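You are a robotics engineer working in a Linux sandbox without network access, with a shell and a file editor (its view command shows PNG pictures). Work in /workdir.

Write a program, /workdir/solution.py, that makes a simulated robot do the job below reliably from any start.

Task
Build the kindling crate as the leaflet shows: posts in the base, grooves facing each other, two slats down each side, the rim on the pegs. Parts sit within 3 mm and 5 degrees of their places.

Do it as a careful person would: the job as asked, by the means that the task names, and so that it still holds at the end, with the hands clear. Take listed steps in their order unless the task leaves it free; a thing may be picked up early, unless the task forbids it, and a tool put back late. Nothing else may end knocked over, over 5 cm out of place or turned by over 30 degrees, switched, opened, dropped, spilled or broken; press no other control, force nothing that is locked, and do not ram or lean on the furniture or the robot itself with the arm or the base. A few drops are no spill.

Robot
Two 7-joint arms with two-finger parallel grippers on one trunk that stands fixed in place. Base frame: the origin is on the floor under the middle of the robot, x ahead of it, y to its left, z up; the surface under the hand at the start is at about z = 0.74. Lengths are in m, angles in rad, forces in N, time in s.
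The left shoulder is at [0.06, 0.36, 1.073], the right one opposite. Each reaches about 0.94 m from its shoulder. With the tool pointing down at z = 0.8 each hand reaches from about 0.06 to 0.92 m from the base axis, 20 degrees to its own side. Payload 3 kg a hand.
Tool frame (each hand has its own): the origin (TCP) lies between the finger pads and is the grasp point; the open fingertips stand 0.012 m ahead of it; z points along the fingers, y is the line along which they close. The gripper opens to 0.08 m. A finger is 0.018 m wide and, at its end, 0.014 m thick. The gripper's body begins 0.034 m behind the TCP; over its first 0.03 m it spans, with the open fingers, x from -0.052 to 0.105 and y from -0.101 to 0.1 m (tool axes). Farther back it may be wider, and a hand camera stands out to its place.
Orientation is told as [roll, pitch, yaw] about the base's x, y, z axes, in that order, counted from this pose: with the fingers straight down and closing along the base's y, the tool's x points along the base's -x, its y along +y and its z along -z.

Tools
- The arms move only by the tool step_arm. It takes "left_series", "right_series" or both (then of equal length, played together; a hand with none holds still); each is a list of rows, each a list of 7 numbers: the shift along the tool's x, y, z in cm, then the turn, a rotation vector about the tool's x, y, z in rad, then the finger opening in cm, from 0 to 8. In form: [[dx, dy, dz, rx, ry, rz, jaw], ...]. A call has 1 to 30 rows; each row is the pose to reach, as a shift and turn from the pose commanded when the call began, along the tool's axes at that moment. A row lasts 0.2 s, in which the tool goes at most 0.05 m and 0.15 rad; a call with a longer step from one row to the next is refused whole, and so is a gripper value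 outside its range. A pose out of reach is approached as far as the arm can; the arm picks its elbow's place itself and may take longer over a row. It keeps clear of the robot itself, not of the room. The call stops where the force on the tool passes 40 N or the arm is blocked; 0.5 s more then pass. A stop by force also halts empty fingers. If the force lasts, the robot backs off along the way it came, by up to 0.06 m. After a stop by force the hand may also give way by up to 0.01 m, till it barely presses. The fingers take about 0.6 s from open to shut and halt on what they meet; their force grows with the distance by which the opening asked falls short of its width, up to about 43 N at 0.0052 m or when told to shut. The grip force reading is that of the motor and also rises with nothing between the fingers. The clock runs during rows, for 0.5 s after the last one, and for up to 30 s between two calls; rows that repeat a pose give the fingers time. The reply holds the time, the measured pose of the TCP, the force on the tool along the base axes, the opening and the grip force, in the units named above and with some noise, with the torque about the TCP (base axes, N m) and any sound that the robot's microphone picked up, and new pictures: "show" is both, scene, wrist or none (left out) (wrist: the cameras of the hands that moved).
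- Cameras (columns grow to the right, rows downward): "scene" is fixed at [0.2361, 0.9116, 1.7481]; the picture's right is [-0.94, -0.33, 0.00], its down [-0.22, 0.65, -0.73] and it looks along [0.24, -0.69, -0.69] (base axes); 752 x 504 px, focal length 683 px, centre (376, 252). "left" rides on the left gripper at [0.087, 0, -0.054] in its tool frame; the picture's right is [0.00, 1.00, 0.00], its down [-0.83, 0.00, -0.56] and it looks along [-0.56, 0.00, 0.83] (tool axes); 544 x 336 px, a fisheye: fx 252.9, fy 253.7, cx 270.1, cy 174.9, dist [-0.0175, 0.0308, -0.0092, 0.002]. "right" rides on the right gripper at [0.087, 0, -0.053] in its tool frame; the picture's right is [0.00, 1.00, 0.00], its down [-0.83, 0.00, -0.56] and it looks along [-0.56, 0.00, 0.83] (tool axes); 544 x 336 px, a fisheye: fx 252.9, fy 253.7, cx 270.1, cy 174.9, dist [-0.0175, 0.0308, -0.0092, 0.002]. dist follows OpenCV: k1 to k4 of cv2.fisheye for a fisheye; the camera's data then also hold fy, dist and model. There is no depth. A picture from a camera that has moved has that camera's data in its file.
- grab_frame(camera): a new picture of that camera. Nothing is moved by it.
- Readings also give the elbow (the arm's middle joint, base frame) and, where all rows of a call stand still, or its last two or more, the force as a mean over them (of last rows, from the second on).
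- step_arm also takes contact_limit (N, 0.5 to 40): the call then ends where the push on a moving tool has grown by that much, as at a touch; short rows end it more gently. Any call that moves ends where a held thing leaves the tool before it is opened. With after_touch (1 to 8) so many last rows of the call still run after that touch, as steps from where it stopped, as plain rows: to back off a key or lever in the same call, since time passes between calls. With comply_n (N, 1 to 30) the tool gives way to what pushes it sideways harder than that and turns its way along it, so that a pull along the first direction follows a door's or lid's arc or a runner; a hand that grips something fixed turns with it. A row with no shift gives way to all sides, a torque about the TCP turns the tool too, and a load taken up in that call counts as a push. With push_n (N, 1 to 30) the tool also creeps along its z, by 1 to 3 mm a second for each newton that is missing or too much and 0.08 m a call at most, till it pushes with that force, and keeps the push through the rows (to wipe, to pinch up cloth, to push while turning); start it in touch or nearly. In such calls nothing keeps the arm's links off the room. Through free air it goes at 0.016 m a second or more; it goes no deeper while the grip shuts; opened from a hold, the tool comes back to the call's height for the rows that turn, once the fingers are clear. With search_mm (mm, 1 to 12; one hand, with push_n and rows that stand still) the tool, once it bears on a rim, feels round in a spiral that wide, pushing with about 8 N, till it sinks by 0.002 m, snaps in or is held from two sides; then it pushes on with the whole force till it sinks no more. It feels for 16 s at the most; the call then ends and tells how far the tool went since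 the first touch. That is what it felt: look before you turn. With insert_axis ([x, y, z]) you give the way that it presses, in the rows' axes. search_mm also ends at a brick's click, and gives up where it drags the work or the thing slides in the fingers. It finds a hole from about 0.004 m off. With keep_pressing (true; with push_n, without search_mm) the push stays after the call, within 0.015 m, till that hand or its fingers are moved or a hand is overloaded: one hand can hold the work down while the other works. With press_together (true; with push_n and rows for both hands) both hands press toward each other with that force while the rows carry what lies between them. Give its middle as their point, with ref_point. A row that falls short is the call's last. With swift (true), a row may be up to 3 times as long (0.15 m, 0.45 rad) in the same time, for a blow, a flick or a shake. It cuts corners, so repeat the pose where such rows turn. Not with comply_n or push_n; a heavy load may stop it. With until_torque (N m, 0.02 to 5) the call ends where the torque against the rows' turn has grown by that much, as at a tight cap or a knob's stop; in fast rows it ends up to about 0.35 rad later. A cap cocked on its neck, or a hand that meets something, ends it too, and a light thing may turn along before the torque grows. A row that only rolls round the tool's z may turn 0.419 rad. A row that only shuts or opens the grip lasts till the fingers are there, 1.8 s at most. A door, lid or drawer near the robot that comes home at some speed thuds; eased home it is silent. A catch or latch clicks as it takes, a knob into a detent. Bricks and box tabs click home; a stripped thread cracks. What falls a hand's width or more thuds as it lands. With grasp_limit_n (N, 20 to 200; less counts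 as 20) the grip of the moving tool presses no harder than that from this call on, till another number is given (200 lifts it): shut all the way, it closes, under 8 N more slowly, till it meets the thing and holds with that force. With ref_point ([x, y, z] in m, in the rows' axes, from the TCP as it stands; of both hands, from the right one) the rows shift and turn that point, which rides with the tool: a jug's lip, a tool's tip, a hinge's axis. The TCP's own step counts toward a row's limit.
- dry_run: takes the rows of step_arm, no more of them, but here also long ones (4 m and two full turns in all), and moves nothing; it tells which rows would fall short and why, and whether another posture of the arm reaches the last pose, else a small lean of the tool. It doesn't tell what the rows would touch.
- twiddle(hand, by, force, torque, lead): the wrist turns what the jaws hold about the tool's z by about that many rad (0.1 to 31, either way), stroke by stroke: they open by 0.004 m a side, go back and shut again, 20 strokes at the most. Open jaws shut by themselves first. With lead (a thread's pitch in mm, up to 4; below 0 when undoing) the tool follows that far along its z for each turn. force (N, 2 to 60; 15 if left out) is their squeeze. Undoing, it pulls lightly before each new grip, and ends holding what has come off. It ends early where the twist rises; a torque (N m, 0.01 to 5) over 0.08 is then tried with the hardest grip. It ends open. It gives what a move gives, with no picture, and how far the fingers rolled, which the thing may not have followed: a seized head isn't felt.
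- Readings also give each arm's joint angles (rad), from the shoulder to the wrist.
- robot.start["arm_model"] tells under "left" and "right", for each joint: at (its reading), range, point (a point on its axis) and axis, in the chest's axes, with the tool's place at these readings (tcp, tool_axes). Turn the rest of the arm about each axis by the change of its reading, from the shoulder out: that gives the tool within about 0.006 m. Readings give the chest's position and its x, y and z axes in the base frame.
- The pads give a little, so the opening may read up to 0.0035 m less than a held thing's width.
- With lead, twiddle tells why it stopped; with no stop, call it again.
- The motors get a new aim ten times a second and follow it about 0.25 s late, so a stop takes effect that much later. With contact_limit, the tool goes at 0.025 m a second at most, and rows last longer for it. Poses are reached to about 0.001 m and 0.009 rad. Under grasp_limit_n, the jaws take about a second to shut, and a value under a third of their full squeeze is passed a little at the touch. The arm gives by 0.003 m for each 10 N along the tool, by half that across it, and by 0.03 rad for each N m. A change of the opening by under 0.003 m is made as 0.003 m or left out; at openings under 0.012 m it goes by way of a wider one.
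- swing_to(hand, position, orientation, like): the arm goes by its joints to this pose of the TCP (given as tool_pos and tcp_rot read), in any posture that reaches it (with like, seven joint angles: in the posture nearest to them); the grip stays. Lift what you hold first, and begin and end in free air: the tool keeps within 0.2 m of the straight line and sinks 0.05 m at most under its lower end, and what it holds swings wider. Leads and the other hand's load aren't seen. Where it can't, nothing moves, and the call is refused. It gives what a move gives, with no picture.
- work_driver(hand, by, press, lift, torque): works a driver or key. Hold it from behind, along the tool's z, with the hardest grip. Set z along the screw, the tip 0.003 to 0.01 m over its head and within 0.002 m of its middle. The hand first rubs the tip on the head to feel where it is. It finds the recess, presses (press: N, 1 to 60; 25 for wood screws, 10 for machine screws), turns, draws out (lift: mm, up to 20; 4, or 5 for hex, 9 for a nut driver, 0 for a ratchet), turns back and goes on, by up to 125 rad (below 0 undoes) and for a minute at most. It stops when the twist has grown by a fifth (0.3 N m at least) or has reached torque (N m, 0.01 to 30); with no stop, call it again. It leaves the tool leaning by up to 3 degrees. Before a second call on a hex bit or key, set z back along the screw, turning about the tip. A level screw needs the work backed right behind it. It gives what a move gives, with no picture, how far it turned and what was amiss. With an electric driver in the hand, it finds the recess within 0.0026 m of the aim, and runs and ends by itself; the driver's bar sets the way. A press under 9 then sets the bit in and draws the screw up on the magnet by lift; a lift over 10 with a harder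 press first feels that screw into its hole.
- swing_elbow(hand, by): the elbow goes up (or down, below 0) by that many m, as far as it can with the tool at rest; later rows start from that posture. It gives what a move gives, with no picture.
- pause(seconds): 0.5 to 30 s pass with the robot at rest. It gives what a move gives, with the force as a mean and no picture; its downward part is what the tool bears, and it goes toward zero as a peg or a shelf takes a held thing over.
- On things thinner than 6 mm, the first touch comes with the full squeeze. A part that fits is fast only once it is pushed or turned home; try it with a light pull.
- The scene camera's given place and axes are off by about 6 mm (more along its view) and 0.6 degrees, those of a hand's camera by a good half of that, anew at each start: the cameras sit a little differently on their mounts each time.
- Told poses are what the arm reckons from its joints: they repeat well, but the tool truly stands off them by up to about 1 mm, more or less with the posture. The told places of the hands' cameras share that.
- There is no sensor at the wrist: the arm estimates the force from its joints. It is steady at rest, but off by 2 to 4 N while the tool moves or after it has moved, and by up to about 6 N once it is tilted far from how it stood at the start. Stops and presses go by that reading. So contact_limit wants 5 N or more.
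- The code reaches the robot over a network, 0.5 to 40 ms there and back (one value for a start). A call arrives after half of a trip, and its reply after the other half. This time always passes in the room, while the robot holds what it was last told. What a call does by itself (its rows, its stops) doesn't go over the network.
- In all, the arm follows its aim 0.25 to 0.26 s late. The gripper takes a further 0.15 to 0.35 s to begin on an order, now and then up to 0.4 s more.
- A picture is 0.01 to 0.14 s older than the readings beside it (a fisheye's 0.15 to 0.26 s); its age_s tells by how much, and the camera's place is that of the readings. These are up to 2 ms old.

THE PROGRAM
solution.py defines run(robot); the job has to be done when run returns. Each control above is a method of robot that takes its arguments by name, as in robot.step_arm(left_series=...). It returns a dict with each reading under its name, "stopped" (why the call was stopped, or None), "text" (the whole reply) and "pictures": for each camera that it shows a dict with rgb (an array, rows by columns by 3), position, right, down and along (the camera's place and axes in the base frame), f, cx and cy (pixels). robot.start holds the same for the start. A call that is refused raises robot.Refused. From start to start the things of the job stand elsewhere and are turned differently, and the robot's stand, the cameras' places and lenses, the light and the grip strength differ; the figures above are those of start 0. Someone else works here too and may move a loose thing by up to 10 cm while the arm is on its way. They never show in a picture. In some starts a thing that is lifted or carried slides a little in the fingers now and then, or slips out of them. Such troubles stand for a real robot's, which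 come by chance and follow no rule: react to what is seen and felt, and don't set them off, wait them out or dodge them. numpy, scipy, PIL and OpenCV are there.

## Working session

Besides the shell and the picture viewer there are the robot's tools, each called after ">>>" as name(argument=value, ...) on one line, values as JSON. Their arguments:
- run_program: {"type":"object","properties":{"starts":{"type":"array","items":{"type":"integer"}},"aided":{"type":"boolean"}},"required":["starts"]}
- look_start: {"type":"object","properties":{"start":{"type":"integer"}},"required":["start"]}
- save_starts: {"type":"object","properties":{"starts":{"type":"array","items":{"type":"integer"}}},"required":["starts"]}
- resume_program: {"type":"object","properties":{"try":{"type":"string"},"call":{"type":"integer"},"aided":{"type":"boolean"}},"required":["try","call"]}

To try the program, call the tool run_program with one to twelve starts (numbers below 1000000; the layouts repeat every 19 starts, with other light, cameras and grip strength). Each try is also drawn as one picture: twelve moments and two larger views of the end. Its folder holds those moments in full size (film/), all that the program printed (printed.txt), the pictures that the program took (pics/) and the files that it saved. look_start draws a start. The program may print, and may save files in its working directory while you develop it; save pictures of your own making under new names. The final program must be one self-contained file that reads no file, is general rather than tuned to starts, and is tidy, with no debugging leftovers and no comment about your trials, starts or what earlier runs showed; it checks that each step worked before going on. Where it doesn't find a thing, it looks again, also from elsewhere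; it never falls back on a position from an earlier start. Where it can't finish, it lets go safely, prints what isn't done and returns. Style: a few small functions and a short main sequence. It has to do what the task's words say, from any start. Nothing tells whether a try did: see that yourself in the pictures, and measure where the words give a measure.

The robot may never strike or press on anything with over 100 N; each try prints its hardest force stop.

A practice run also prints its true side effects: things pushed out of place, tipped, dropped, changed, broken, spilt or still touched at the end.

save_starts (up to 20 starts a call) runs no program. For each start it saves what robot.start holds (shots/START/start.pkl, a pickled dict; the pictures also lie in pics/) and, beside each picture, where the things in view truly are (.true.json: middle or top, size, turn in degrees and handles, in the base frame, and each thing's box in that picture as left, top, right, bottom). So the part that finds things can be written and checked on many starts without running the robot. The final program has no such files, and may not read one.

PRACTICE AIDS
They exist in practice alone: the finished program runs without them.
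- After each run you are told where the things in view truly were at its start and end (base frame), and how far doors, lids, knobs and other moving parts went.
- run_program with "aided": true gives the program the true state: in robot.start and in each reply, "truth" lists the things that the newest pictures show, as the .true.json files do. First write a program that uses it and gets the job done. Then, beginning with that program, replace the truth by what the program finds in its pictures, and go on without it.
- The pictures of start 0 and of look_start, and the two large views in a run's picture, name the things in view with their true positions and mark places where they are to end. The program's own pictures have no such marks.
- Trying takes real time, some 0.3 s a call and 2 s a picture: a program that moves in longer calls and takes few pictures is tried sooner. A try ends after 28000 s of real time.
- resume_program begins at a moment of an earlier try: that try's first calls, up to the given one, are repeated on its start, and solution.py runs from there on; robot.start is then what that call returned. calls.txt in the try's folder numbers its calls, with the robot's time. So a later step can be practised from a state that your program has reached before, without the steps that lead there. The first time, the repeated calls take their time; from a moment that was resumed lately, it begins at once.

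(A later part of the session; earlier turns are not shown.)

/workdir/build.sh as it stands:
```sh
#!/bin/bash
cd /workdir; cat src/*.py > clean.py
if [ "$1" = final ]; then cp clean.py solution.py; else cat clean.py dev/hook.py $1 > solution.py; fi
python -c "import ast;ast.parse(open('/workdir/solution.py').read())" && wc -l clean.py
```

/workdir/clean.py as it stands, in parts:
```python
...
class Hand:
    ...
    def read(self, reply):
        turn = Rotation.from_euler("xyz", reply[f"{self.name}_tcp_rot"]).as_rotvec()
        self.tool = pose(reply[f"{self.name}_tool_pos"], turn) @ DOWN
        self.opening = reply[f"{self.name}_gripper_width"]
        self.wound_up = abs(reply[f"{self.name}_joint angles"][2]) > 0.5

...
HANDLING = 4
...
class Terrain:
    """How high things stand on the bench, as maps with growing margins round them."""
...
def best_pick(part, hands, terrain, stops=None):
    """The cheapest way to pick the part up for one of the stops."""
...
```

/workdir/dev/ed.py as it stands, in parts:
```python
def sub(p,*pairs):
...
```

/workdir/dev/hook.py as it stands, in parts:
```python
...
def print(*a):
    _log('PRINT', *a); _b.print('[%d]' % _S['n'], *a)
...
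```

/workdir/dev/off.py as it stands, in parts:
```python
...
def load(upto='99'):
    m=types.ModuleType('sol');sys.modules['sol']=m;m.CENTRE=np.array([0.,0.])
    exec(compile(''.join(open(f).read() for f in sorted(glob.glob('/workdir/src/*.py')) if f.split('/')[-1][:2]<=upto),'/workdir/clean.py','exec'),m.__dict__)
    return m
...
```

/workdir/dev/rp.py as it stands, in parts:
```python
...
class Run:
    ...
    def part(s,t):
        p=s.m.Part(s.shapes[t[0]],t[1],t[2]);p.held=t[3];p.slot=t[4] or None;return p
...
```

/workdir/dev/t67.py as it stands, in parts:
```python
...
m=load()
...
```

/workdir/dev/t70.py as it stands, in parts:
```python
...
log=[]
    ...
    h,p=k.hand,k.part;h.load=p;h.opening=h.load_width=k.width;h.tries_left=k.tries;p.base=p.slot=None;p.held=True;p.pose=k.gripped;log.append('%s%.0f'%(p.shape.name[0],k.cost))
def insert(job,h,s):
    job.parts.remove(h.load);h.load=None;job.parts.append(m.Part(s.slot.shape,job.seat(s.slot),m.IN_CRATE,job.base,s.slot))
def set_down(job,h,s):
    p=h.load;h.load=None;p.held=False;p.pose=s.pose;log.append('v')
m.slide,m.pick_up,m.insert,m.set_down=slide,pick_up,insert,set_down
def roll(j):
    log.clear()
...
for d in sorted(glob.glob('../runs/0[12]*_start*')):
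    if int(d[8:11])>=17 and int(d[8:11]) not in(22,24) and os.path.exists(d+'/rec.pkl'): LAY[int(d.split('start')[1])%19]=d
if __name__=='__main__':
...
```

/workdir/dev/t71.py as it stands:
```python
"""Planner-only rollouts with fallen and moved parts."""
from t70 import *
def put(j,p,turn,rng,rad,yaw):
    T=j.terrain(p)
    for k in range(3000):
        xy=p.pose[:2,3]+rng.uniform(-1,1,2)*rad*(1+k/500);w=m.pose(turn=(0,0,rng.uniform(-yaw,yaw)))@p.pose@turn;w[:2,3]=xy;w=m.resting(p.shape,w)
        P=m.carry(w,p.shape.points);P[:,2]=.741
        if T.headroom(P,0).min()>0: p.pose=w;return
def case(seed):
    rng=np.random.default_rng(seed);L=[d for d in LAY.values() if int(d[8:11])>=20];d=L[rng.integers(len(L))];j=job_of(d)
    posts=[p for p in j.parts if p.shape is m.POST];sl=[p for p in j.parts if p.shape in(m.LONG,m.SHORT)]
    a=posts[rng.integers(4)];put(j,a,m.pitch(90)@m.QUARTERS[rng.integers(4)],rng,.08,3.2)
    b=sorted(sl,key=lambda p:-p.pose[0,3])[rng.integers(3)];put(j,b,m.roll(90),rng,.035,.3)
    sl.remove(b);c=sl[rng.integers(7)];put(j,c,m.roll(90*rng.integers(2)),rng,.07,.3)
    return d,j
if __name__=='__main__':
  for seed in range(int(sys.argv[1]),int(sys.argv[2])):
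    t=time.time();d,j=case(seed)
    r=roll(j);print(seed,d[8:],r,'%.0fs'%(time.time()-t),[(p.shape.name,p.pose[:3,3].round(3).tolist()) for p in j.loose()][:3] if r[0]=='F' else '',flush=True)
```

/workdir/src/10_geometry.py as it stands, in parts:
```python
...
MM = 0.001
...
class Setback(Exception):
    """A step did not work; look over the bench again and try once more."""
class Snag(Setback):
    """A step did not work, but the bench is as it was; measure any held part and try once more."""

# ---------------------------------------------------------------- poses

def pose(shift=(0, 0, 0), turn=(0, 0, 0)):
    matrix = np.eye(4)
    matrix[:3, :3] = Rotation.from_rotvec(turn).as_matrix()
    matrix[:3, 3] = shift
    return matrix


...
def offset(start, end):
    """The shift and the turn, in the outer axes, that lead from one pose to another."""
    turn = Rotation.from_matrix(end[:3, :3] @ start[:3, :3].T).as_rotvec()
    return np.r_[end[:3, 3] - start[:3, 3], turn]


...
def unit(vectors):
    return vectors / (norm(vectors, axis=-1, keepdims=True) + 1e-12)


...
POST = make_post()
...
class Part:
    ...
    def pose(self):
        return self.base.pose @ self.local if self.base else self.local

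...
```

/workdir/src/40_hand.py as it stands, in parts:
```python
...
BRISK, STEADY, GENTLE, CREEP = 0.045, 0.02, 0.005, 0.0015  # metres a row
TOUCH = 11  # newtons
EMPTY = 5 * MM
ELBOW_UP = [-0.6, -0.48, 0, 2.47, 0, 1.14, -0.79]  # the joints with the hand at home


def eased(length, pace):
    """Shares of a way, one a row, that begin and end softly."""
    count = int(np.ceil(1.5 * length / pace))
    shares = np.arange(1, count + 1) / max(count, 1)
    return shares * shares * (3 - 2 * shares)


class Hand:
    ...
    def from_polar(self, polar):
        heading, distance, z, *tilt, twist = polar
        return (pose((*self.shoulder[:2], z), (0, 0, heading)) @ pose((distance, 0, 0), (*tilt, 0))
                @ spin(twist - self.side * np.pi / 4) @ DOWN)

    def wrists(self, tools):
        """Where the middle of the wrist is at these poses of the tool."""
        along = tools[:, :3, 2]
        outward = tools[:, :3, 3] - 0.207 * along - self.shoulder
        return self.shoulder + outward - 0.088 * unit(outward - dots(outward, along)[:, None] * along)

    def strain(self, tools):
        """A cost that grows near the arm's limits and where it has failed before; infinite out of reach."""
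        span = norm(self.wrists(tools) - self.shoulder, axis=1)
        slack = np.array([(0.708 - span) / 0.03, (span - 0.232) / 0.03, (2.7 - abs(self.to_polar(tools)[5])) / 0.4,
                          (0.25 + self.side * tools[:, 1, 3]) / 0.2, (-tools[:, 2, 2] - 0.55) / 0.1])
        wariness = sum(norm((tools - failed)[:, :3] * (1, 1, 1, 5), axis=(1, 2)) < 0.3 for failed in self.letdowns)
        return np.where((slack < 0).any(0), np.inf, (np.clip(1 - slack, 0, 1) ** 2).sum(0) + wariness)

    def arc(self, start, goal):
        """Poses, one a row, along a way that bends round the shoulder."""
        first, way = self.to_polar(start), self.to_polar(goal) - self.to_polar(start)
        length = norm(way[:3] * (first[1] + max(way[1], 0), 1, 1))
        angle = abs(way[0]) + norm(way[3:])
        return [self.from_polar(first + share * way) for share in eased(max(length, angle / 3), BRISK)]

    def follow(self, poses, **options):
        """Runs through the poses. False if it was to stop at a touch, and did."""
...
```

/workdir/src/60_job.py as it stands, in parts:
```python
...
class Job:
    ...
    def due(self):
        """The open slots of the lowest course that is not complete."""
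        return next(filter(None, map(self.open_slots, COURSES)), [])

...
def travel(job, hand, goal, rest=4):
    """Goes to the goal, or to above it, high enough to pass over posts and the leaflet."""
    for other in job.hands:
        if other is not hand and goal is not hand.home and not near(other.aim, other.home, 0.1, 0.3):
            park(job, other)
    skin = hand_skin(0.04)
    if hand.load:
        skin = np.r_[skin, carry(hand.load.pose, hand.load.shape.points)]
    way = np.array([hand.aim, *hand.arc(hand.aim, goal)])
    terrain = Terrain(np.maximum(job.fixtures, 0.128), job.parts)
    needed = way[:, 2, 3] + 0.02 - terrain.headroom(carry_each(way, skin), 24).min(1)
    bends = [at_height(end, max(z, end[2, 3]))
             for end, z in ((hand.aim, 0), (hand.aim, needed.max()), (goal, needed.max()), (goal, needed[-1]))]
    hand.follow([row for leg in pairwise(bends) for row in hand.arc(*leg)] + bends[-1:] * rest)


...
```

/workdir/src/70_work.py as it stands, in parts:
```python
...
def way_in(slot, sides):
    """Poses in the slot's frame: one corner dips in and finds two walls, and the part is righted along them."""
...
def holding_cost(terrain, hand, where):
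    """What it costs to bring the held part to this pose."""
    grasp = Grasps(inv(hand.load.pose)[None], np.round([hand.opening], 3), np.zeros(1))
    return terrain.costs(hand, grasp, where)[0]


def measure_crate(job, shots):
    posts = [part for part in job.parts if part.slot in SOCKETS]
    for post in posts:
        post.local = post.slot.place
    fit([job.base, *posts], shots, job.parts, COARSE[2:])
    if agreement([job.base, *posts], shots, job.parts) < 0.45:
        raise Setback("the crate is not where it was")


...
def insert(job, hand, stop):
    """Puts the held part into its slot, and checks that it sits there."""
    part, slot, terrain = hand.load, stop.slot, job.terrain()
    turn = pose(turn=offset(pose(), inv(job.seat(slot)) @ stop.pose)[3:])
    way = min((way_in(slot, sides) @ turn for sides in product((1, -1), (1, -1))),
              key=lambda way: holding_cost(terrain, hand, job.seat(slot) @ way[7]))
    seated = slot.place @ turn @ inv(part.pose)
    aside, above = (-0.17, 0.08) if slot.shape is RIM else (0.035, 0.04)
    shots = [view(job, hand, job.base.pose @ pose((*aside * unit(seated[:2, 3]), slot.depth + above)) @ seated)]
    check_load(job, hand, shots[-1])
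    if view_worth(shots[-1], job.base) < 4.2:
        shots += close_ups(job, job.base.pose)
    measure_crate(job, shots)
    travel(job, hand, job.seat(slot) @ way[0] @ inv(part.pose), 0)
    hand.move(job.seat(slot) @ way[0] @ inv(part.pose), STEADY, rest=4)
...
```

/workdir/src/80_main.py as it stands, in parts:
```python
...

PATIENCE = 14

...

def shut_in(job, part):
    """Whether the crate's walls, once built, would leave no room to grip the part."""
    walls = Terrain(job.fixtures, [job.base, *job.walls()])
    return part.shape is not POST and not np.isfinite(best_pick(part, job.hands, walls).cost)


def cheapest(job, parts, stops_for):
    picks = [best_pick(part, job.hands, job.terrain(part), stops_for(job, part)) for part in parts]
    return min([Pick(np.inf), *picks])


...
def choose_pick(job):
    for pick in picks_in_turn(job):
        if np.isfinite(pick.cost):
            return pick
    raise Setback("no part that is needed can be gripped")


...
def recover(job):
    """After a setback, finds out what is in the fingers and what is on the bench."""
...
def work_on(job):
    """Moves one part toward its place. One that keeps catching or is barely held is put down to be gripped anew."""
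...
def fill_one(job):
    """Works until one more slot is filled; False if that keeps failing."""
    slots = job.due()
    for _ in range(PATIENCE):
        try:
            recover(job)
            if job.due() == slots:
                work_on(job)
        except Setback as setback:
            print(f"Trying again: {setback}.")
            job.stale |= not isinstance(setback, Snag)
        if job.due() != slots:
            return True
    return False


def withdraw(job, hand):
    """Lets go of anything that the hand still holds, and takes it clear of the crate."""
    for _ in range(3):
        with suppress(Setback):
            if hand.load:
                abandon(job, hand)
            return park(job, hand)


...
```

```bash
cd /workdir; awk '{n=substr($1,2)+0; if((n>=329&&n<=336)||(n>=382&&n<=387))print}' runs/025_start84/log.txt | grep -v -e refit -e crate -e slid -e load | cut -c1-260; dev/L 025_start84 555 900 'slat (' | grep -e PICK -e PRINT -e 'SET' -e INSERT -e STRAY| cut -c1-170;  dev/L 025_start84 1195 1290 'slat (' | grep -v UNW | cut -c1-150
```

```text
[330 751s] STOPPED stopped in row 20 (left hand): the force on the tool changed by as much as was asked; the commanded pose now lies on the row's line, as far along as the tool got
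[330 751s] TEXT stopped in row 20 (left hand): the force on the tool changed by as much as was asked; the commanded pose now lies on the row's line, as far along as the tool got
[330 751s]    guarded 20 pos [0.5798, 0.0199, 0.8461] F [-3.2, 1.0, -0.6] w 0.0355
[331 752s] PRINT Trying again: a post caught on its way in.
[333 756s] TEXT left hand out of reach, approached as far as the arm can: row 3 (row 3: the arm is stretched; short by 0.029 m and 0.0 rad)
[333 756s]   INSPECT [0. 0. 0. 0. 0. 0.] 
[333 756s] PRINT Trying again: the left hand fell short.
[335 759s] TEXT left hand out of reach, approached as far as the arm can: row 2 (row 2: the arm is stretched; short by 0.024 m and 0.0 rad)
[335 759s]   UNWIND left [0.405, 1.241, 0.298, 0.438, 0.051, 2.337, 0.761]
[336 759s]        [0.405, 1.241, 0.298, 0.438, 0.051, 2.337, 0.761]
[336 759s]   INSPECT [0. 0. 0. 0. 0. 0.] 
[336 759s] PRINT Trying again: the left hand fell short.
[383 870s]    guarded 20 pos [0.5789, 0.0205, 0.8472] F [-0.9, -1.3, 5.1] w 0.0355
[384 871s] TEXT left hand out of reach, approached as far as the arm can: row 1 (row 1: the arm is stretched; short by 0.004 m and 0.035 rad)
[384 871s]    guarded 20 pos [0.5779, 0.0214, 0.8453] F [-1.5, 0.6, -0.3] w 0.0355
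[384 871s] PRINT Trying again: the left hand fell short.
[386 874s] TEXT left hand out of reach, approached as far as the arm can: row 4 (row 4: the arm is stretched; short by 0.012 m and 0.0 rad)
[386 874s]   UNWIND left [0.436, 1.22, 0.173, 0.468, 0.147, 2.33, 0.726]
[387 878s]        [0.07, 0.162, 0.541, 1.813, -0.087, 1.192, -0.721]
[387 878s]   INSPECT [0. 0. 0. 0. 0. 0.] 
[387 878s] PRINT Trying again: the left hand fell short.
[563] SET DOWN post (0.4500 0.2640 0.7580 | -135.0 -90.0 0.0) left onward 9.1
[575] PICK post (0.4492 0.2638 0.7580 | -95.4 -89.9 -39.5) left cost 5.8 grasp (0.0000 -0.0000 0.0285 | 0.0 -45.0 180.0) [0.07, -0.272, 0.106]
[587] INSERT post [-100. -65. 56.] left polar [-0.55 0.6 0.83 -0.36 0.7 -1.88]
[617] PICK post (0.7825 0.1583 0.8048 | 0.0 -0.0 175.7) left cost 8.7 grasp (0.0000 0.0000 0.0330 | -0.0 -0.0 -0.0) [-0.033, 1.016, 0.644]
[630] SET DOWN post (0.4290 0.1440 0.8030 | 0.0 0.0 0.0) left onward 4.3
[643] PICK post (0.4294 0.1448 0.8030 | -0.0 -0.1 0.0) left cost 4.1 grasp (0.0000 -0.0000 0.0330 | 0.0 -0.0 0.0) [0.019, 0.012, 0.656]
[653] INSERT post [100. 65. 56.] left polar [-0.27 0.75 0.84 -0.01 0.01 -2.16]
[654] PRINT Trying again: stopped in row 4 (left hand): the held thing left the tool; the commanded pose is now the measured one.
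[708] STRAY#275 post (0.5153 0.1489 0.7609 | 11.7 86.4 11.1) sup 0.81 first (0.5162 0.1454 0.7606 | 88.7 1.8 86.4)
[708] PRINT Found a post that had fallen.
[708] PICK post (0.5153 0.1489 0.7609 | 11.7 86.4 11.1) right cost 14.0 grasp (0.0000 0.0000 -0.0300 | 0.0 -90.0 0.0) [-0.084, -0.536, -0.461]
[726] SET DOWN post (0.6750 -0.3570 0.7580 | 45.0 90.0 0.0) right onward 9.1
[738] PICK post (0.6741 -0.3566 0.7580 | 160.3 89.9 115.2) right cost 5.7 grasp (0.0000 -0.0000 0.0285 | -0.0 -45.0 0.0) [0.124, 0.222, -0.18]
[748] INSERT post [100. -65. 56.] right polar [ 0.5 0.81 0.83 0.66 -0.43 0.21]
[776] PICK post (0.8941 0.1342 0.7578 | 152.1 90.0 150.2) left cost 23.2 grasp (-0.0150 0.0000 -0.0000 | 180.0 60.0 -0.0) [-0.227, -0.506, -0.333]
[789] SET DOWN post (0.4530 0.2670 0.7580 | -45.0 90.0 0.0) left onward 13.1
[801] PICK post (0.4530 0.2673 0.7580 | 142.0 90.0 -173.1) left cost 9.9 grasp (0.0000 -0.0000 0.0285 | 0.0 -45.0 -0.0) [0.571, -0.197, -0.417]
[808] PRINT Trying again: a post is not where it was.
[856] STRAY#331 post (0.5096 0.2448 0.7579 | 63.3 89.6 108.3) sup 0.81 first (0.5087 0.2449 0.7596 | 88.3 -1.0 137.4)
[856] PRINT Found a post that had fallen.
[856] PICK post (0.5096 0.2448 0.7579 | 63.3 89.6 108.3) left cost 10.1 grasp (0.0000 0.0000 0.0285 | 0.0 -45.0 -0.0) [-0.326, -0.138, 0.843]
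[869] SET DOWN post (0.4290 0.1440 0.8030 | 0.0 0.0 -90.0) left onward 4.3
[881] PICK post (0.4291 0.1444 0.8028 | -0.0 -0.1 -90.3) left cost 4.1 grasp (0.0000 -0.0000 0.0330 | 0.0 -0.0 90.0) [0.03, -0.19, 0.145]
[892] INSERT post [100. 65. 56.] left polar [-0.27 0.75 0.84 0. -0. -0.59]
[1202] crate#426 [333, 334] hits 0.79/967 [-1.1 0.2 0.7 -1.8 0.5 -2. ] [-0.5 -0.2 -7.4] [ -2.3 -0.4 -23.6] [ 0.3 0.9 -3.2] [ 0.8 0.1 -11.1]
[1202] adopt#427 True 0.82 [ 0.5 0.5 -0.5 1.8 -0.7 -5.5]
[1202] PICK rim (0.7973 0.3821 0.7479 | 0.0 -0.0 65.3) left cost 4.0 grasp (-0.0000 0.0690 0.0080 | -0.0 20.0 0.0) [-0.23, 0.747, 0.761]
[1207] refit#428 rim [335] sup 0.97 [ 0.7 0.4 -0.3 0.5 0.6 -0.3]
[1210] refit#429 rim [335, 336] sup 0.96 [ 0.2 0.1 0.1 0.3 -0.6 0. ]
[1213] gripped w 0.0357 F 40.3
[1215] INSERT rim [ 0. 0. 105.8] left polar [-0.3 0.65 0.86 -0.08 0.34 1.01]
[1218] refit#431 rim held [338] sup 0.90 [ -1.6 0.1 5. -10.2 -0.7 -3. ]
[1218] crate#432 [338] hits 0.81/252 [ 0.1 0.4 -0.5 3.5 -2.4 -1.8] [-0.4 -0. 2.8] [-0. -0. -0.] [ 0. -0. -0.] [ 0.4 0. -13.3]
[1221] refit#434 rim held [339] sup 0.52 [ 1.6 0.1 7.6 -19.5 -1.3 -6.2]
[1221] crate#435 [338, 339] hits 0.70/354 [-0.6 -1.1 0.5 -0.3 -0.7 -4. ] [-0.1 0.2 5.5] [-0.1 -0.3 -8.6] [-0.1 -0.7 15.7] [ 0.2 0.8 -15.2]
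[1224] STOPPED stopped in row 10 (left hand): the force on the tool changed by as much as was asked; the commanded pose now lies on the row's line, as
[1225] PRINT Trying again: a rim caught on its way in.
[1231] refit#436 rim held [341] sup 0.86 [-4.2 -0.3 -1.7 -2.4 4.2 4.5]
[1231] INSPECT [-3.8 -0.3 -1.2 -1.7 3.6 4.3] 
[1231] INSERT rim [ 0. 0. 105.8] left polar [-0.5 0.69 0.87 0.17 -0.31 -1.94]
[1236] refit#438 rim held [342] sup 0.90 [-0.1 0.2 -0.2 0. 0.5 -0.7]
[1236] crate#439 [342] hits 0.79/313 [ 0.9 0.3 -0.4 0.3 2.3 7.2] [ 0. -0. -0.1] [-0.4 -0.3 8.2] [ 0. 0.3 -5.3] [ 0.3 0. -7.7]
[1239] refit#441 rim held [343] sup 0.94 [ 0. 0.1 -0.1 -0.4 -1.2 -0.4]
[1239] crate#442 [342, 343] hits 0.74/436 [ 0.1 0. -0.1 0.3 1. -1.6] [-0.4 0.4 0.7] [-0.3 -0.5 7.7] [ 0.1 0.3 -4.9] [ 0.4 -0.2 5.1]
[1251] crate#444 [345, 346] hits 0.42/191 [-0.4 0.8 -0.1 -0.6 -2.3 -0.6] [-0.1 -0. -0.4] [-0.1 -0. 7.6] [-0. -0. 6.4] [0.3 0.1 3.9]
[1251] PRINT Trying again: the crate is not where it was.
[1251] TAKE STOCK from shot 347
[1254] [-0.592, -0.473, -0.007, 2.473, -0.005, 1.145, -0.777]
[1281] adopt#447 True 0.93 [-0.8 -0.4 -0.2 0.1 1.2 -1.8]
[1281] base (0.6773 0.1005 0.7490 | -0.0 0.0 -4.3) 
[1281] stock#448 mounts [ 1.1 0.4 -1.3 -3.1 -7.6 -4.9] [-0.5 1.5 4. 0.2 -3.1 8.2]
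[1284] [-0.586, -0.475, -0.014, 2.475, -0.005, 1.14, -0.777]
[1285] PRINT The crate is built.
```

```bash
cd /workdir; export OMP_NUM_THREADS=1; dev/L 025_start84 798 809; cat dev/v.py; grep -n "def agreement" -A22 src/20_vision.py; grep -n "def edge_gaps" -A28 src/20_vision.py
```

```text
[801] refit#298 post [228, 229] sup 0.70 [-0. 0.3 0. -0. 0.4 -1.3]
[801] PICK post (0.4530 0.2673 0.7580 | 142.0 90.0 -173.1) left cost 9.9 grasp (0.0000 -0.0000 0.0285 | 0.0 -45.0 -0.0) [0.571, -0.197, -0.417]
[805] refit#299 post [230] sup 0.67 [ 0.6 -0.4 -0. 0.1 -0.3 5.8]
[808] refit#300 post [230, 231] sup 0.16 [-0. -0.5 -0.3 0. -0.2 1. ]
[808] gripped w 0.0496 F 0.0
[808] PRINT Trying again: a post is not where it was.
[808] TAKE STOCK from shot 232
from rp import *
m=load();ims=[]
for a in sys.argv[2:]:
    st,k,*j=a.split(':');r=Run(sys.argv[1]+'_start'+st,m)
    if k[0]=='s': ims.append(cv2.imread(r.files[int(k[1:])]));continue
    p=r.pics(int(k),1);ims+=[p[int(i)] for i in j] if j else p
mont(ims,2 if len(ims)<7 else 3,'../view/a.png')
202:def agreement(parts, shots, others):
203-    """The share of the parts' edges that the shots bear out."""
204-    hits = np.concatenate([edge_hits(part, shots, others)[0] for part in parts])
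205-    return hits.sum() / (len(hits) + 5)
206-
207-
208-def support(part, shots, others=()):
209-    """The share of the part's edges that the shots bear out, in the direction where it is least."""
210-    hits, ways = edge_hits(part, shots, others)
211-    if len(hits) < 12:
212-        return 0.0
213-    floor = (0.5 + 0.005 * len(hits)) * np.eye(3)
214-    return eigh(ways.T @ (ways * hits[:, None]) + hits.mean() * floor, ways.T @ ways + floor)[0][0]
215-
216-
217-def face_grooves(post, shots, others):
218-    """Gives a post the quarter turn that agrees best with the shots.
219-
220-    One that lies may be end for end, too; as it shows little of its sides, only clear evidence turns it.
221-    """
222-    lying = int(post.pose[2, 2] < 0.9)
223-    ends = [pose()] + [pose((0, 0, -5.2 * MM)) @ pitch(180)] * lying
224-    poses = [post.pose @ end @ quarter for end, quarter in product(ends, QUARTERS)]
101:def edge_gaps(shot, pixels, normals, outline, reach):
102-    """How far along its normal the picture's edge lies from each point, and how clear it is (0 to 1)."""
103-    if not len(pixels):
104-        return np.zeros((2, 0))
105-    steps = np.arange(-reach - 2, reach + 2.1, 0.5)
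106-    line = pixels[:, None] + steps[:, None] * normals[:, None]
107-    aside = normals[:, None, ::-1] * (1, -1)
108-    profile = sum(cv2.remap(shot.layers, (line + k * aside).astype(np.float32), None, cv2.INTER_CUBIC,
109-                            borderMode=cv2.BORDER_REPLICATE) for k in (-1, 0, 1)) / 3
110-    slope = gaussian_filter1d(profile, 1.3, axis=1, order=1)
111-    light = gaussian_filter1d(profile[..., :3].mean(2), 1.3, axis=1)
112-    strength = norm(slope[..., :3], axis=2)
113-    contrast = strength / (light + 0.04)
114-    merit = np.sqrt(contrast) + np.where(outline[:, None], -1.5 * slope[..., 3], -abs(slope[..., 3]))
115-    peak = (strength > np.roll(strength, 1, 1)) & (strength >= np.roll(strength, -1, 1)) & (abs(steps) <= reach)
116-    merit = np.where(peak, merit * np.exp(-0.5 * (steps / reach) ** 2), 0)
117-    rows, best = np.arange(len(pixels)), merit[:, 4:-4].argmax(1) + 4
118-    before, top, after = (strength[rows, best + k] for k in (-1, 0, 1))
119-    gaps = steps[best] + np.clip(0.25 * (after - before) / (2 * top - before - after + 1e-6), -0.5, 0.5)
120-    clarity = np.clip((contrast[rows, best] - 0.02) / 0.04, 0, 1) * (merit[rows, best] > 0)
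121-    return gaps + 0.1 * outline, clarity
122-
123-
124-def match(part, shot, camera, others, reach):
125-    """Edge gaps, their clarity, and how they change as the part moves, the camera moves or outlines swell."""
126-    points, pixels, normals, outline = seen_edges(part, shot, camera, others, CORNERS if reach < 4.5 else OUTLINES)
127-    gaps, clarity = edge_gaps(shot, pixels, normals, outline, reach)
128-    pull = dots(shot.project(points[:, None] + 1e-6 * np.eye(3)) - pixels[:, None], normals[:, None]) / 1e-6
129-    to_outer = inv(shot.tool) @ camera if part.held else camera
```

```bash
cd /workdir/dev; export OMP_NUM_THREADS=1; python v.py 025 84:300 103:16 84:16
```

```text
(no output)
```

View /workdir/view/a.png

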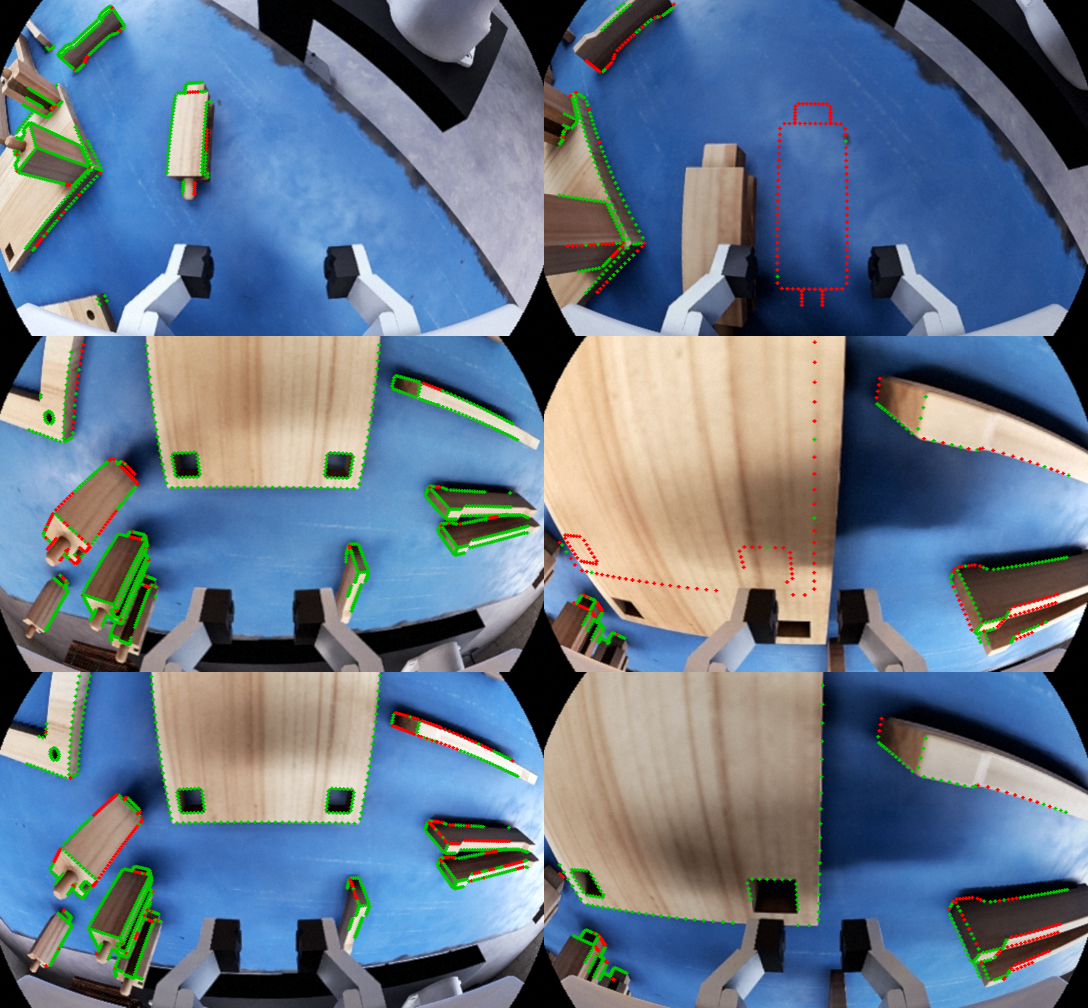

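```bash
cd /workdir/dev; export OMP_NUM_THREADS=1; python - <<'E'
from ed import sub
sub('src/20_vision.py','strength / (light + 0.04)','strength / (abs(light) + 0.04)')
sub('src/10_geometry.py','''# ---------------------------------------------------------------- poses''','''class Impasse(Setback):
    """No next step was found; only another look can change that."""


# ---------------------------------------------------------------- poses''')
sub('src/40_hand.py','(0.708 - span)','(SPAN - span)','EMPTY = 5 * MM\n','EMPTY = 5 * MM\nSPAN = 0.708  # from the shoulder to the wrist, at the most\n',
'''    def arc(self''','''    def within_reach(self, tool):
        """The pose, drawn in toward the shoulder by as much as the arm is too short for it."""
        outward = self.wrists(tool[None])[0] - self.shoulder
        return pose(unit(outward * (1, 1, 0)) * min(SPAN - norm(outward), 0)) @ tool

    def arc(self''','''        return [self.from_polar(first + share * way) for share in eased(max(length, angle / 3), BRISK)]
''','''        shares = eased(max(length, angle / 3), BRISK)
        return [self.within_reach(self.from_polar(first + share * way)) for share in shares]
''')
sub('src/60_job.py','''    hand.follow([row for leg in pairwise(bends) for row in hand.arc(*leg)] + bends[-1:] * rest)''',
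'''    hand.follow([row for leg in pairwise(bends) for row in hand.arc(*leg)] + [hand.within_reach(bends[-1])] * rest)''')
sub('src/70_work.py','''def measure_crate''','''def best_way_in(job, hand, slot, turn):
    """The way into the slot, led by any of the four corners, that leaves the hand most room."""
    terrain, seat = job.terrain(), job.seat(slot)
    ways = [way_in(slot, sides) @ turn for sides in product((1, -1), (1, -1))]
    ways = [way for way in ways if np.isfinite(hand.strain(seat @ way @ inv(hand.load.pose))).all()]
    if not ways:
        hand.tries_left = 0
        hand.letdowns += [seat @ turn @ inv(hand.load.pose)] * HANDLING
        raise Snag(f"a {slot.shape.name} cannot be led in as it is held")
    return min(ways, key=lambda way: holding_cost(terrain, hand, seat @ way[7]))


def measure_crate''','''    part, slot, terrain = hand.load, stop.slot, job.terrain()
''','''    part, slot = hand.load, stop.slot
''',('    way = min((way_in','    seated ='),'''    way = best_way_in(job, hand, slot, turn)
''')
sub('src/80_main.py',('def shut_in','def cheapest'),'''def shut_in(job, part):
    """Whether the crate, once built up, would leave no room to grip the part."""
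    walls = [wall for wall in job.walls() if wall.shape is POST or part.shape is not POST]
    return not np.isfinite(best_pick(part, job.hands, Terrain(job.fixtures, [job.base, *walls])).cost)


''','raise Setback("no part that is needed can be gripped")','raise Impasse("no part that is needed was found within reach")','PATIENCE = 14','PATIENCE = 24',
('    slots = job.due()\n    for _ in range(PATIENCE)','def withdraw'),'''    slots, patience = job.due(), PATIENCE
    while job.due() == slots and patience > 0:
        patience -= 1
        try:
            recover(job)
            if job.due() == slots:
                work_on(job)
        except Setback as setback:
            print(f"Trying again: {setback}.")
            job.stale |= not isinstance(setback, Snag)
            patience -= 4 * isinstance(setback, Impasse)
    return job.due() != slots


''')
sub('dev/t70.py','''def insert(job,h,s):
''','''def insert(job,h,s):
    turn=m.pose(turn=m.offset(m.pose(), inv(job.seat(s.slot)) @ s.pose)[3:])
    try: w=m.best_way_in(job,h,s.slot,turn)
    except m.Snag: log.append('NOWAY');return
    if not np.isfinite(m.holding_cost(job.terrain(),h,job.seat(s.slot)@w[7])): log.append('TIGHT')
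''',"int(d[8:11])>=17","int(d[8:11])>=20")
E
(timeout 560 python t71.py 100 112 > mc1.txt 2>&1 &) ; timeout 570 python t70.py; cut -c1-200 mc1.txt
```

```text
[0, 1, 2, 3, 4, 5, 6, 7, 8, 9, 10, 11, 12, 13, 14, 15, 16, 17, 18]
021_start27 ok slide:base[-0.04 -0.  ] s21 v p4 p4 p4 p5 l5 s5 s5 l6 l4 s4 l6 s9 v s4 r4 55s
023_start59 ok p4 p4 p4 p4 l5 l5 s5 s7 l4 s4 l5 s7 r4 33s
023_start61 ok p4 p4 p4 p5 l5 s5 l6 s7 l4 s5 l5 s10 v s5 r4 47s
023_start64 ok slide:base[-0.04 -0.  ] p4 p4 p4 p5 l5 l5 s5 s10 v s5 l4 s4 l5 s7 r4 60s
025_start85 ok p4 p4 p4 p4 l5 s5 l5 s7 s4 l5 l5 s9 r4 39s
023_start67 ok s9 v p4 p4 p4 p4 l5 s5 l6 s6 s4 l5 s5 l7 r4 59s
023_start68 ok p4 p4 p4 p5 l5 l5 s5 s6 l4 l5 s7 s9 r4 31s
025_start70 ok p4 p4 p4 p4 l5 l5 s5 s6 l4 s4 l6 s8 r4 36s
025_start71 ok p4 p4 p4 p5 l5 l5 s5 s5 s4 s5 l6 l4 r4 40s
023_start62 ok p4 p4 p4 p5 l5 l5 s5 s6 s4 l5 l4 s5 r4 45s
025_start84 ok slide:base[-0.04 -0.  ] slide:short slat[-0.06 -0.11] p4 p4 p4 p5 l5 s5 l6 s10 v s5 l4 s5 l5 s14 v s4 r4 67s
025_start73 ok p4 p4 p4 p5 l5 l5 s6 s8 l4 s5 l5 s9 r4 37s
100 023_start60 ok p4 p4 p4 p10 v p4 l5 l5 s5 s5 l4 s7 s16 v s7 l17 v l8 r4 45s 
101 023_start68 ok slide:short slat[-0.07 -0.04] p4 p4 p4 p7 l5 l5 s5 s10 l5 s9 l17 v l8 s23 v s16 v s7 r4 49s 
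102 023_start62 ok p4 p4 p4 p7 l5 l5 s5 s6 l4 l4 s4 s23 v s15 v s7 r4 53s 
103 025_start73 ok p4 p4 p5 p10 v p4 l5 l5 s6 s8 l4 s5 l17 v l8 s28 v s16 v s7 r4 68s 
104 023_start58 ok p4 p4 p4 p6 l5 l5 s5 s5 l4 l4 s16 v s7 s23 v s16 v s7 r4 56s 
105 023_start68 ok p4 p4 p5 p10 v p4 l5 l5 s5 s6 l5 s9 l17 v l8 s18 v s7 r4 51s 
106 025_start73 ok slide:short slat[-0.04  0.07] p4 p4 p4 p18 v p10 v p4 l5 l5 s6 s8 l4 s4 l17 v l8 s18 v s7 r4 69s 
107 023_start64 ok slide:base[-0.04 -0.  ] p4 p4 p4 p11 v p5 l5 l5 s6 s10 v s5 l4 s4 l5 s16 v s7 r4 76s 
108 023_start59 ok p4 p4 p4 p6 l5 l5 s5 s7 l4 l5 s6 s23 v s15 v s7 r4 48s 
```

```bash
cd /workdir; ./build.sh; awk 'length>120{print FILENAME": "FNR": "length}' src/*.py; python -m pyflakes clean.py 2>&1 | head; python - <<'E'
import re,collections,ast
s=open('/workdir/clean.py').read()
t=ast.parse(s)
c=collections.Counter()
for n in ast.walk(t):
    if isinstance(n,ast.Name): c[n.id]+=1
    if isinstance(n,ast.Attribute): c[n.attr]+=1
    if isinstance(n,(ast.FunctionDef,ast.ClassDef)): c[n.name]+=1
    if isinstance(n,ast.alias): c[(n.asname or n.name)]+=1
d=[n.name for n in ast.walk(t) if isinstance(n,(ast.FunctionDef,ast.ClassDef))]+[n.id for n in ast.walk(t) if isinstance(n,ast.Name) and isinstance(n.ctx,ast.Store)]+[n.attr for n in ast.walk(t) if isinstance(n,ast.Attribute) and isinstance(n.ctx,ast.Store)]+[n.asname or n.name for n in ast.walk(t) if isinstance(n,ast.alias)]
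print({x for x in d if c[x]<2})
for f in ast.walk(t):
    if isinstance(f,ast.FunctionDef):
        names=collections.Counter(n.id for n in ast.walk(f) if isinstance(n,ast.Name) and isinstance(n.ctx,ast.Load))
        un=[a.arg for a in f.args.args if not names[a.arg]]+[n.id for n in ast.walk(f) if isinstance(n,ast.Name) and isinstance(n.ctx,ast.Store) and not names[n.id] and n.id!='_']
        if un or f.end_lineno-f.lineno>22: print(f.name,un,f.end_lineno-f.lineno)
E
sed -n 1,100p src/20_vision.py; sed -n 124,201p src/20_vision.py; tail -8 src/20_vision.py
```

```text
1716 clean.py
src/50_plan.py: 33: 121
python3.13: No module named pyflakes
{'__lt__', 'run'}
fit [] 32
insert [] 27
# ---------------------------------------------------------------- pictures

BLUE, WOOD = -0.08, 0.02
GAMMA = 1.9
OUTLINES, CORNERS, CREASES = -1, 0.5, 0.85  # how flat an inner edge may be to count, as a cosine


def warmth(picture):
    """For each pixel, how much more red than blue it is."""
    red, _, blue = cv2.split(picture["rgb"].astype(np.float32))
    return cv2.GaussianBlur((red - blue) / (red + blue + 20), (0, 0), 0.6)


def colour_cast(picture):
    """The warmth of the gripper's white housing, which shows along the bottom of the picture."""
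    return np.median(warmth(picture)[-8:, np.r_[60:140, -140:-60]])


class Shot:
    """One picture of a hand camera, with the pose of the tool that took it."""

    def __init__(self, hand, picture, opening):
        self.hand, self.opening = hand, opening
        self.warmth = warmth(picture) - hand.cast
        light = (picture["rgb"].astype(np.float32) / 255) ** GAMMA
        self.layers = np.dstack([light, np.tanh(10 * (self.warmth - WOOD))])
        self.focal = np.float32([picture["f"], picture["fy"]])
        self.centre = np.float32([picture["cx"], picture["cy"]])
        self.lens = np.float32([*picture["dist"][::-1], 1])
        told = pose(picture["position"])
        told[:3, :3] = Rotation.from_matrix(np.c_[picture["right"], picture["down"], picture["along"]]).as_matrix()
        self.tool = told @ inv(MOUNT)
        self.remount()

    def remount(self):
        """Takes over the hand's newest calibration, and marks where the fingers hide the view."""
        self.camera = self.tool @ self.hand.mount
        self.fingers = self.cover([carry(self.tool, corners(box)) for box in finger_boxes(self.opening)], 10)
        self.fingers[-28:] = True

    def cover(self, solids, margin):
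        """The pixels that these convex solids, each given by points, cover or come within the margin of."""
        mask = np.zeros(self.warmth.shape, np.uint8)
        for points in solids:
            pixels = self.project(carry(inv(self.camera), points))
            cv2.fillConvexPoly(mask, cv2.convexHull(np.rint(pixels).astype(np.int32)), 1)
        return cv2.dilate(mask, np.ones((2 * margin + 1,) * 2, np.uint8)) > 0

    def project(self, points):
        """Pixels of points that are given in the camera's frame."""
        radius = np.hypot(points[..., 0], points[..., 1]) + 1e-12
        angle = np.arctan2(radius, points[..., 2])
        scale = angle * np.polyval(self.lens, angle * angle) / radius
        return points[..., :2] * scale[..., None] * self.focal + self.centre

    def locate(self, points):
        """Pixels of such points, the nearest array indices, and whether the picture shows them."""
        pixels = self.project(points)
        size = np.array(self.warmth.shape[::-1])
        column, row = np.clip(np.rint(pixels), 0, size - 1).astype(int).T
        distance = norm(points, axis=1)
        shown = ((pixels > 3) & (pixels < size - 4)).all(1) & (points[:, 2] > 0.53 * distance)
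        return pixels, (row, column), shown & ~(self.fingers[row, column] & (distance > 0.095))

    def pose_of(self, part):
        return self.tool @ part.pose if part.held else part.pose


def hidden(eye, points, shape, where):
    """Which points a part hides from the eye."""
    back = inv(where)
    eye = carry(back, eye)
    rays = carry(back, points) - eye + 1e-12
    low = (shape.boxes[:, None, :3] + 0.5 * MM - eye) / rays
    high = (shape.boxes[:, None, 3:] - 0.5 * MM - eye) / rays
    enter, leave = np.minimum(low, high).max(2), np.maximum(low, high).min(2)
    return ((enter < leave) & (enter < 1) & (leave > 0)).any(0)


def seen_edges(part, shot, camera, others, detail):
    """The part's edge points in view: camera-frame points, pixels, outward normals, outline flags."""
    shape, where = part.shape, shot.pose_of(part)
    to_camera = inv(camera) @ where
    toward = dots(shape.normals, unit(inv(to_camera)[:3, 3] - shape.points)[:, None])
    sharp = dots(shape.normals[:, 0], shape.normals[:, 1]) < detail
    outline = (toward > 0).sum(1) == 1
    points = carry(to_camera, shape.points)
    pixels, _, keep = shot.locate(points)
    grazing = ((toward > 0) & (toward < 0.9 * norm(points, axis=1)[:, None])).any(1)
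    keep &= np.where(sharp, (toward > 0).any(1) & ~grazing, outline)
    for other in {part, *others}:
        if keep.any():
            keep[keep] = ~hidden(camera[:3, 3], carry(where, shape.points[keep]), other.shape, shot.pose_of(other))
    points, pixels = points[keep], pixels[keep]
    along, outward = (shot.project(points + 1e-4 * way[keep] @ to_camera[:3, :3].T) - pixels
                      for way in (shape.tangents, shape.normals.sum(1)))
    normals = unit(along)[:, ::-1] * (1, -1)
    return points, pixels, normals * np.where(dots(normals, outward) < 0, -1, 1)[:, None], outline[keep]


def match(part, shot, camera, others, reach):
    """Edge gaps, their clarity, and how they change as the part moves, the camera moves or outlines swell."""
    points, pixels, normals, outline = seen_edges(part, shot, camera, others, CORNERS if reach < 4.5 else OUTLINES)
    gaps, clarity = edge_gaps(shot, pixels, normals, outline, reach)
    pull = dots(shot.project(points[:, None] + 1e-6 * np.eye(3)) - pixels[:, None], normals[:, None]) / 1e-6
    to_outer = inv(shot.tool) @ camera if part.held else camera
    outer_pull, arms = pull @ to_outer[:3, :3].T, carry(to_outer, points) - part.pose[:3, 3]
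    swell = outline * (0.2 + 0.12 * MM * norm(pull, axis=1))
    return gaps, clarity, np.c_[outer_pull, np.cross(arms, outer_pull)], -np.c_[pull, np.cross(points, pull)], swell


# ---------------------------------------------------------------- fitting

FINE, COARSE = (4, 2.5, 1.5), (14, 9, 6, 4, 2.5, 1.5)
EDGE_NOISE = 0.5
SMALL_MOVE = np.array([0.15, 0.15, 0.15, 0.3, 0.3, 0.3]) * MM
LARGE_MOVE = np.array([0.4, 0.4, 0.4, 0.8, 0.8, 0.8]) * MM
OTHER_HAND = np.array([0.8, 0.8, 0.8, 1.5, 1.5, 1.5]) * MM
MOUNT_PLAY = np.array([5, 5, 5, 8, 8, 8]) * MM


def robust_step(slopes, gaps, clarity, astray, play, scale):
    """The least-squares step that closes the gaps, heeds the priors and ignores stray edges."""
    step = np.zeros(len(play))
    for width in scale * np.array([3, 2, 1.4, 1, 1, 1]):
        weights = clarity / (1 + ((gaps - slopes @ step) / width) ** 2) ** 2 / EDGE_NOISE ** 2
        step = np.linalg.solve(slopes.T @ (slopes * weights[:, None]) + np.diag(play ** -2.0),
                               slopes.T @ (weights * gaps) - astray / play ** 2)
    return step


def fit(parts, shots, others=(), reaches=FINE, drift=SMALL_MOVE, mount_play=None):
    """Moves the parts onto the edges in the shots and returns the correction of the camera's mount.

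    Each shot may be off by the drift, but the last one is taken as exact unless the mount is sought.
    A base that comes first is also moved by the parts that stand in it.
    """
    expected = [Part(part.shape, settled(part.shape, part.pose)) if part.play is ON_BENCH else copy(part)
                for part in parts]
    exact = SMALL_MOVE / 100
    ending = [exact, exact] if mount_play is None else [drift, mount_play]
    play = np.array([part.play for part in parts] + [drift] * (len(shots) - 1) + ending)
    shifts = np.zeros((len(shots) + 1, 6))
    for reach in reaches:
        rows, swells = [], []
        for (i, part), (j, shot) in product(enumerate(parts), enumerate(shots)):
            camera = shot.camera @ pose(*np.split(shifts[j] + shifts[-1], 2))
            gaps, clarity, by_part, by_camera, swell = match(part, shot, camera, [*parts, *others], reach)
            slopes = np.zeros((len(gaps), *play.shape))
            slopes[:, i], slopes[:, len(parts) + j], slopes[:, -1] = by_part, by_camera, by_camera
            if part.base is parts[0]:
                lever = part.pose[:3, 3] - part.base.pose[:3, 3]
                slopes[:, 0] = np.c_[by_part[:, :3], by_part[:, 3:] + np.cross(lever, by_part[:, :3])]
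            rows.append((slopes.reshape(len(gaps), play.size), gaps, clarity))
            swells.append(swell[:, None])
        slopes, gaps, clarity = map(np.concatenate, zip(*rows))
        astray = np.concatenate([offset(start.pose, part.pose) for start, part in zip(expected, parts)]
                                + [*shifts, np.zeros(len(swells))])
        step = robust_step(np.c_[slopes, block_diag(*swells)], gaps, clarity, astray,
                           np.r_[play.ravel(), np.ones(len(swells))], 0.35 * reach)[:play.size].reshape(-1, 6)
        for part, change in zip(parts, step):
            part.pose = nudged(part.pose, change)
        shifts += step[len(parts):]
    return pose(*np.split(shifts[-1], 2))


def edge_hits(part, shots, others):
    """For each edge point in view, how well the picture bears it out (0 to 1), and the way it tests."""
    hits, ways = [], []
    for shot in shots:
        gaps, clarity, slopes, by_camera, _ = match(part, shot, shot.camera, others, 3)
        gaps = gaps - by_camera @ robust_step(by_camera, gaps, clarity, 0, LARGE_MOVE, 0.8)
        slack = 0.7 + 0.15 * MM * norm(slopes[:, :3], axis=1)
        hits.append(clarity / (1 + (gaps / slack) ** 4))
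        ways.append(unit(slopes[:, :3]))
    return np.concatenate(hits), np.concatenate(ways)


    lying = int(post.pose[2, 2] < 0.9)
    ends = [pose()] + [pose((0, 0, -5.2 * MM)) @ pitch(180)] * lying
    poses = [post.pose @ end @ quarter for end, quarter in product(ends, QUARTERS)]
    scores = [(edge_hits(Part(POST, where), shots, others)[0] - 0.55).sum() for where in poses]
    if max(scores) > scores[0] + 12 * lying:
        post.pose = poses[np.argmax(scores)]
```

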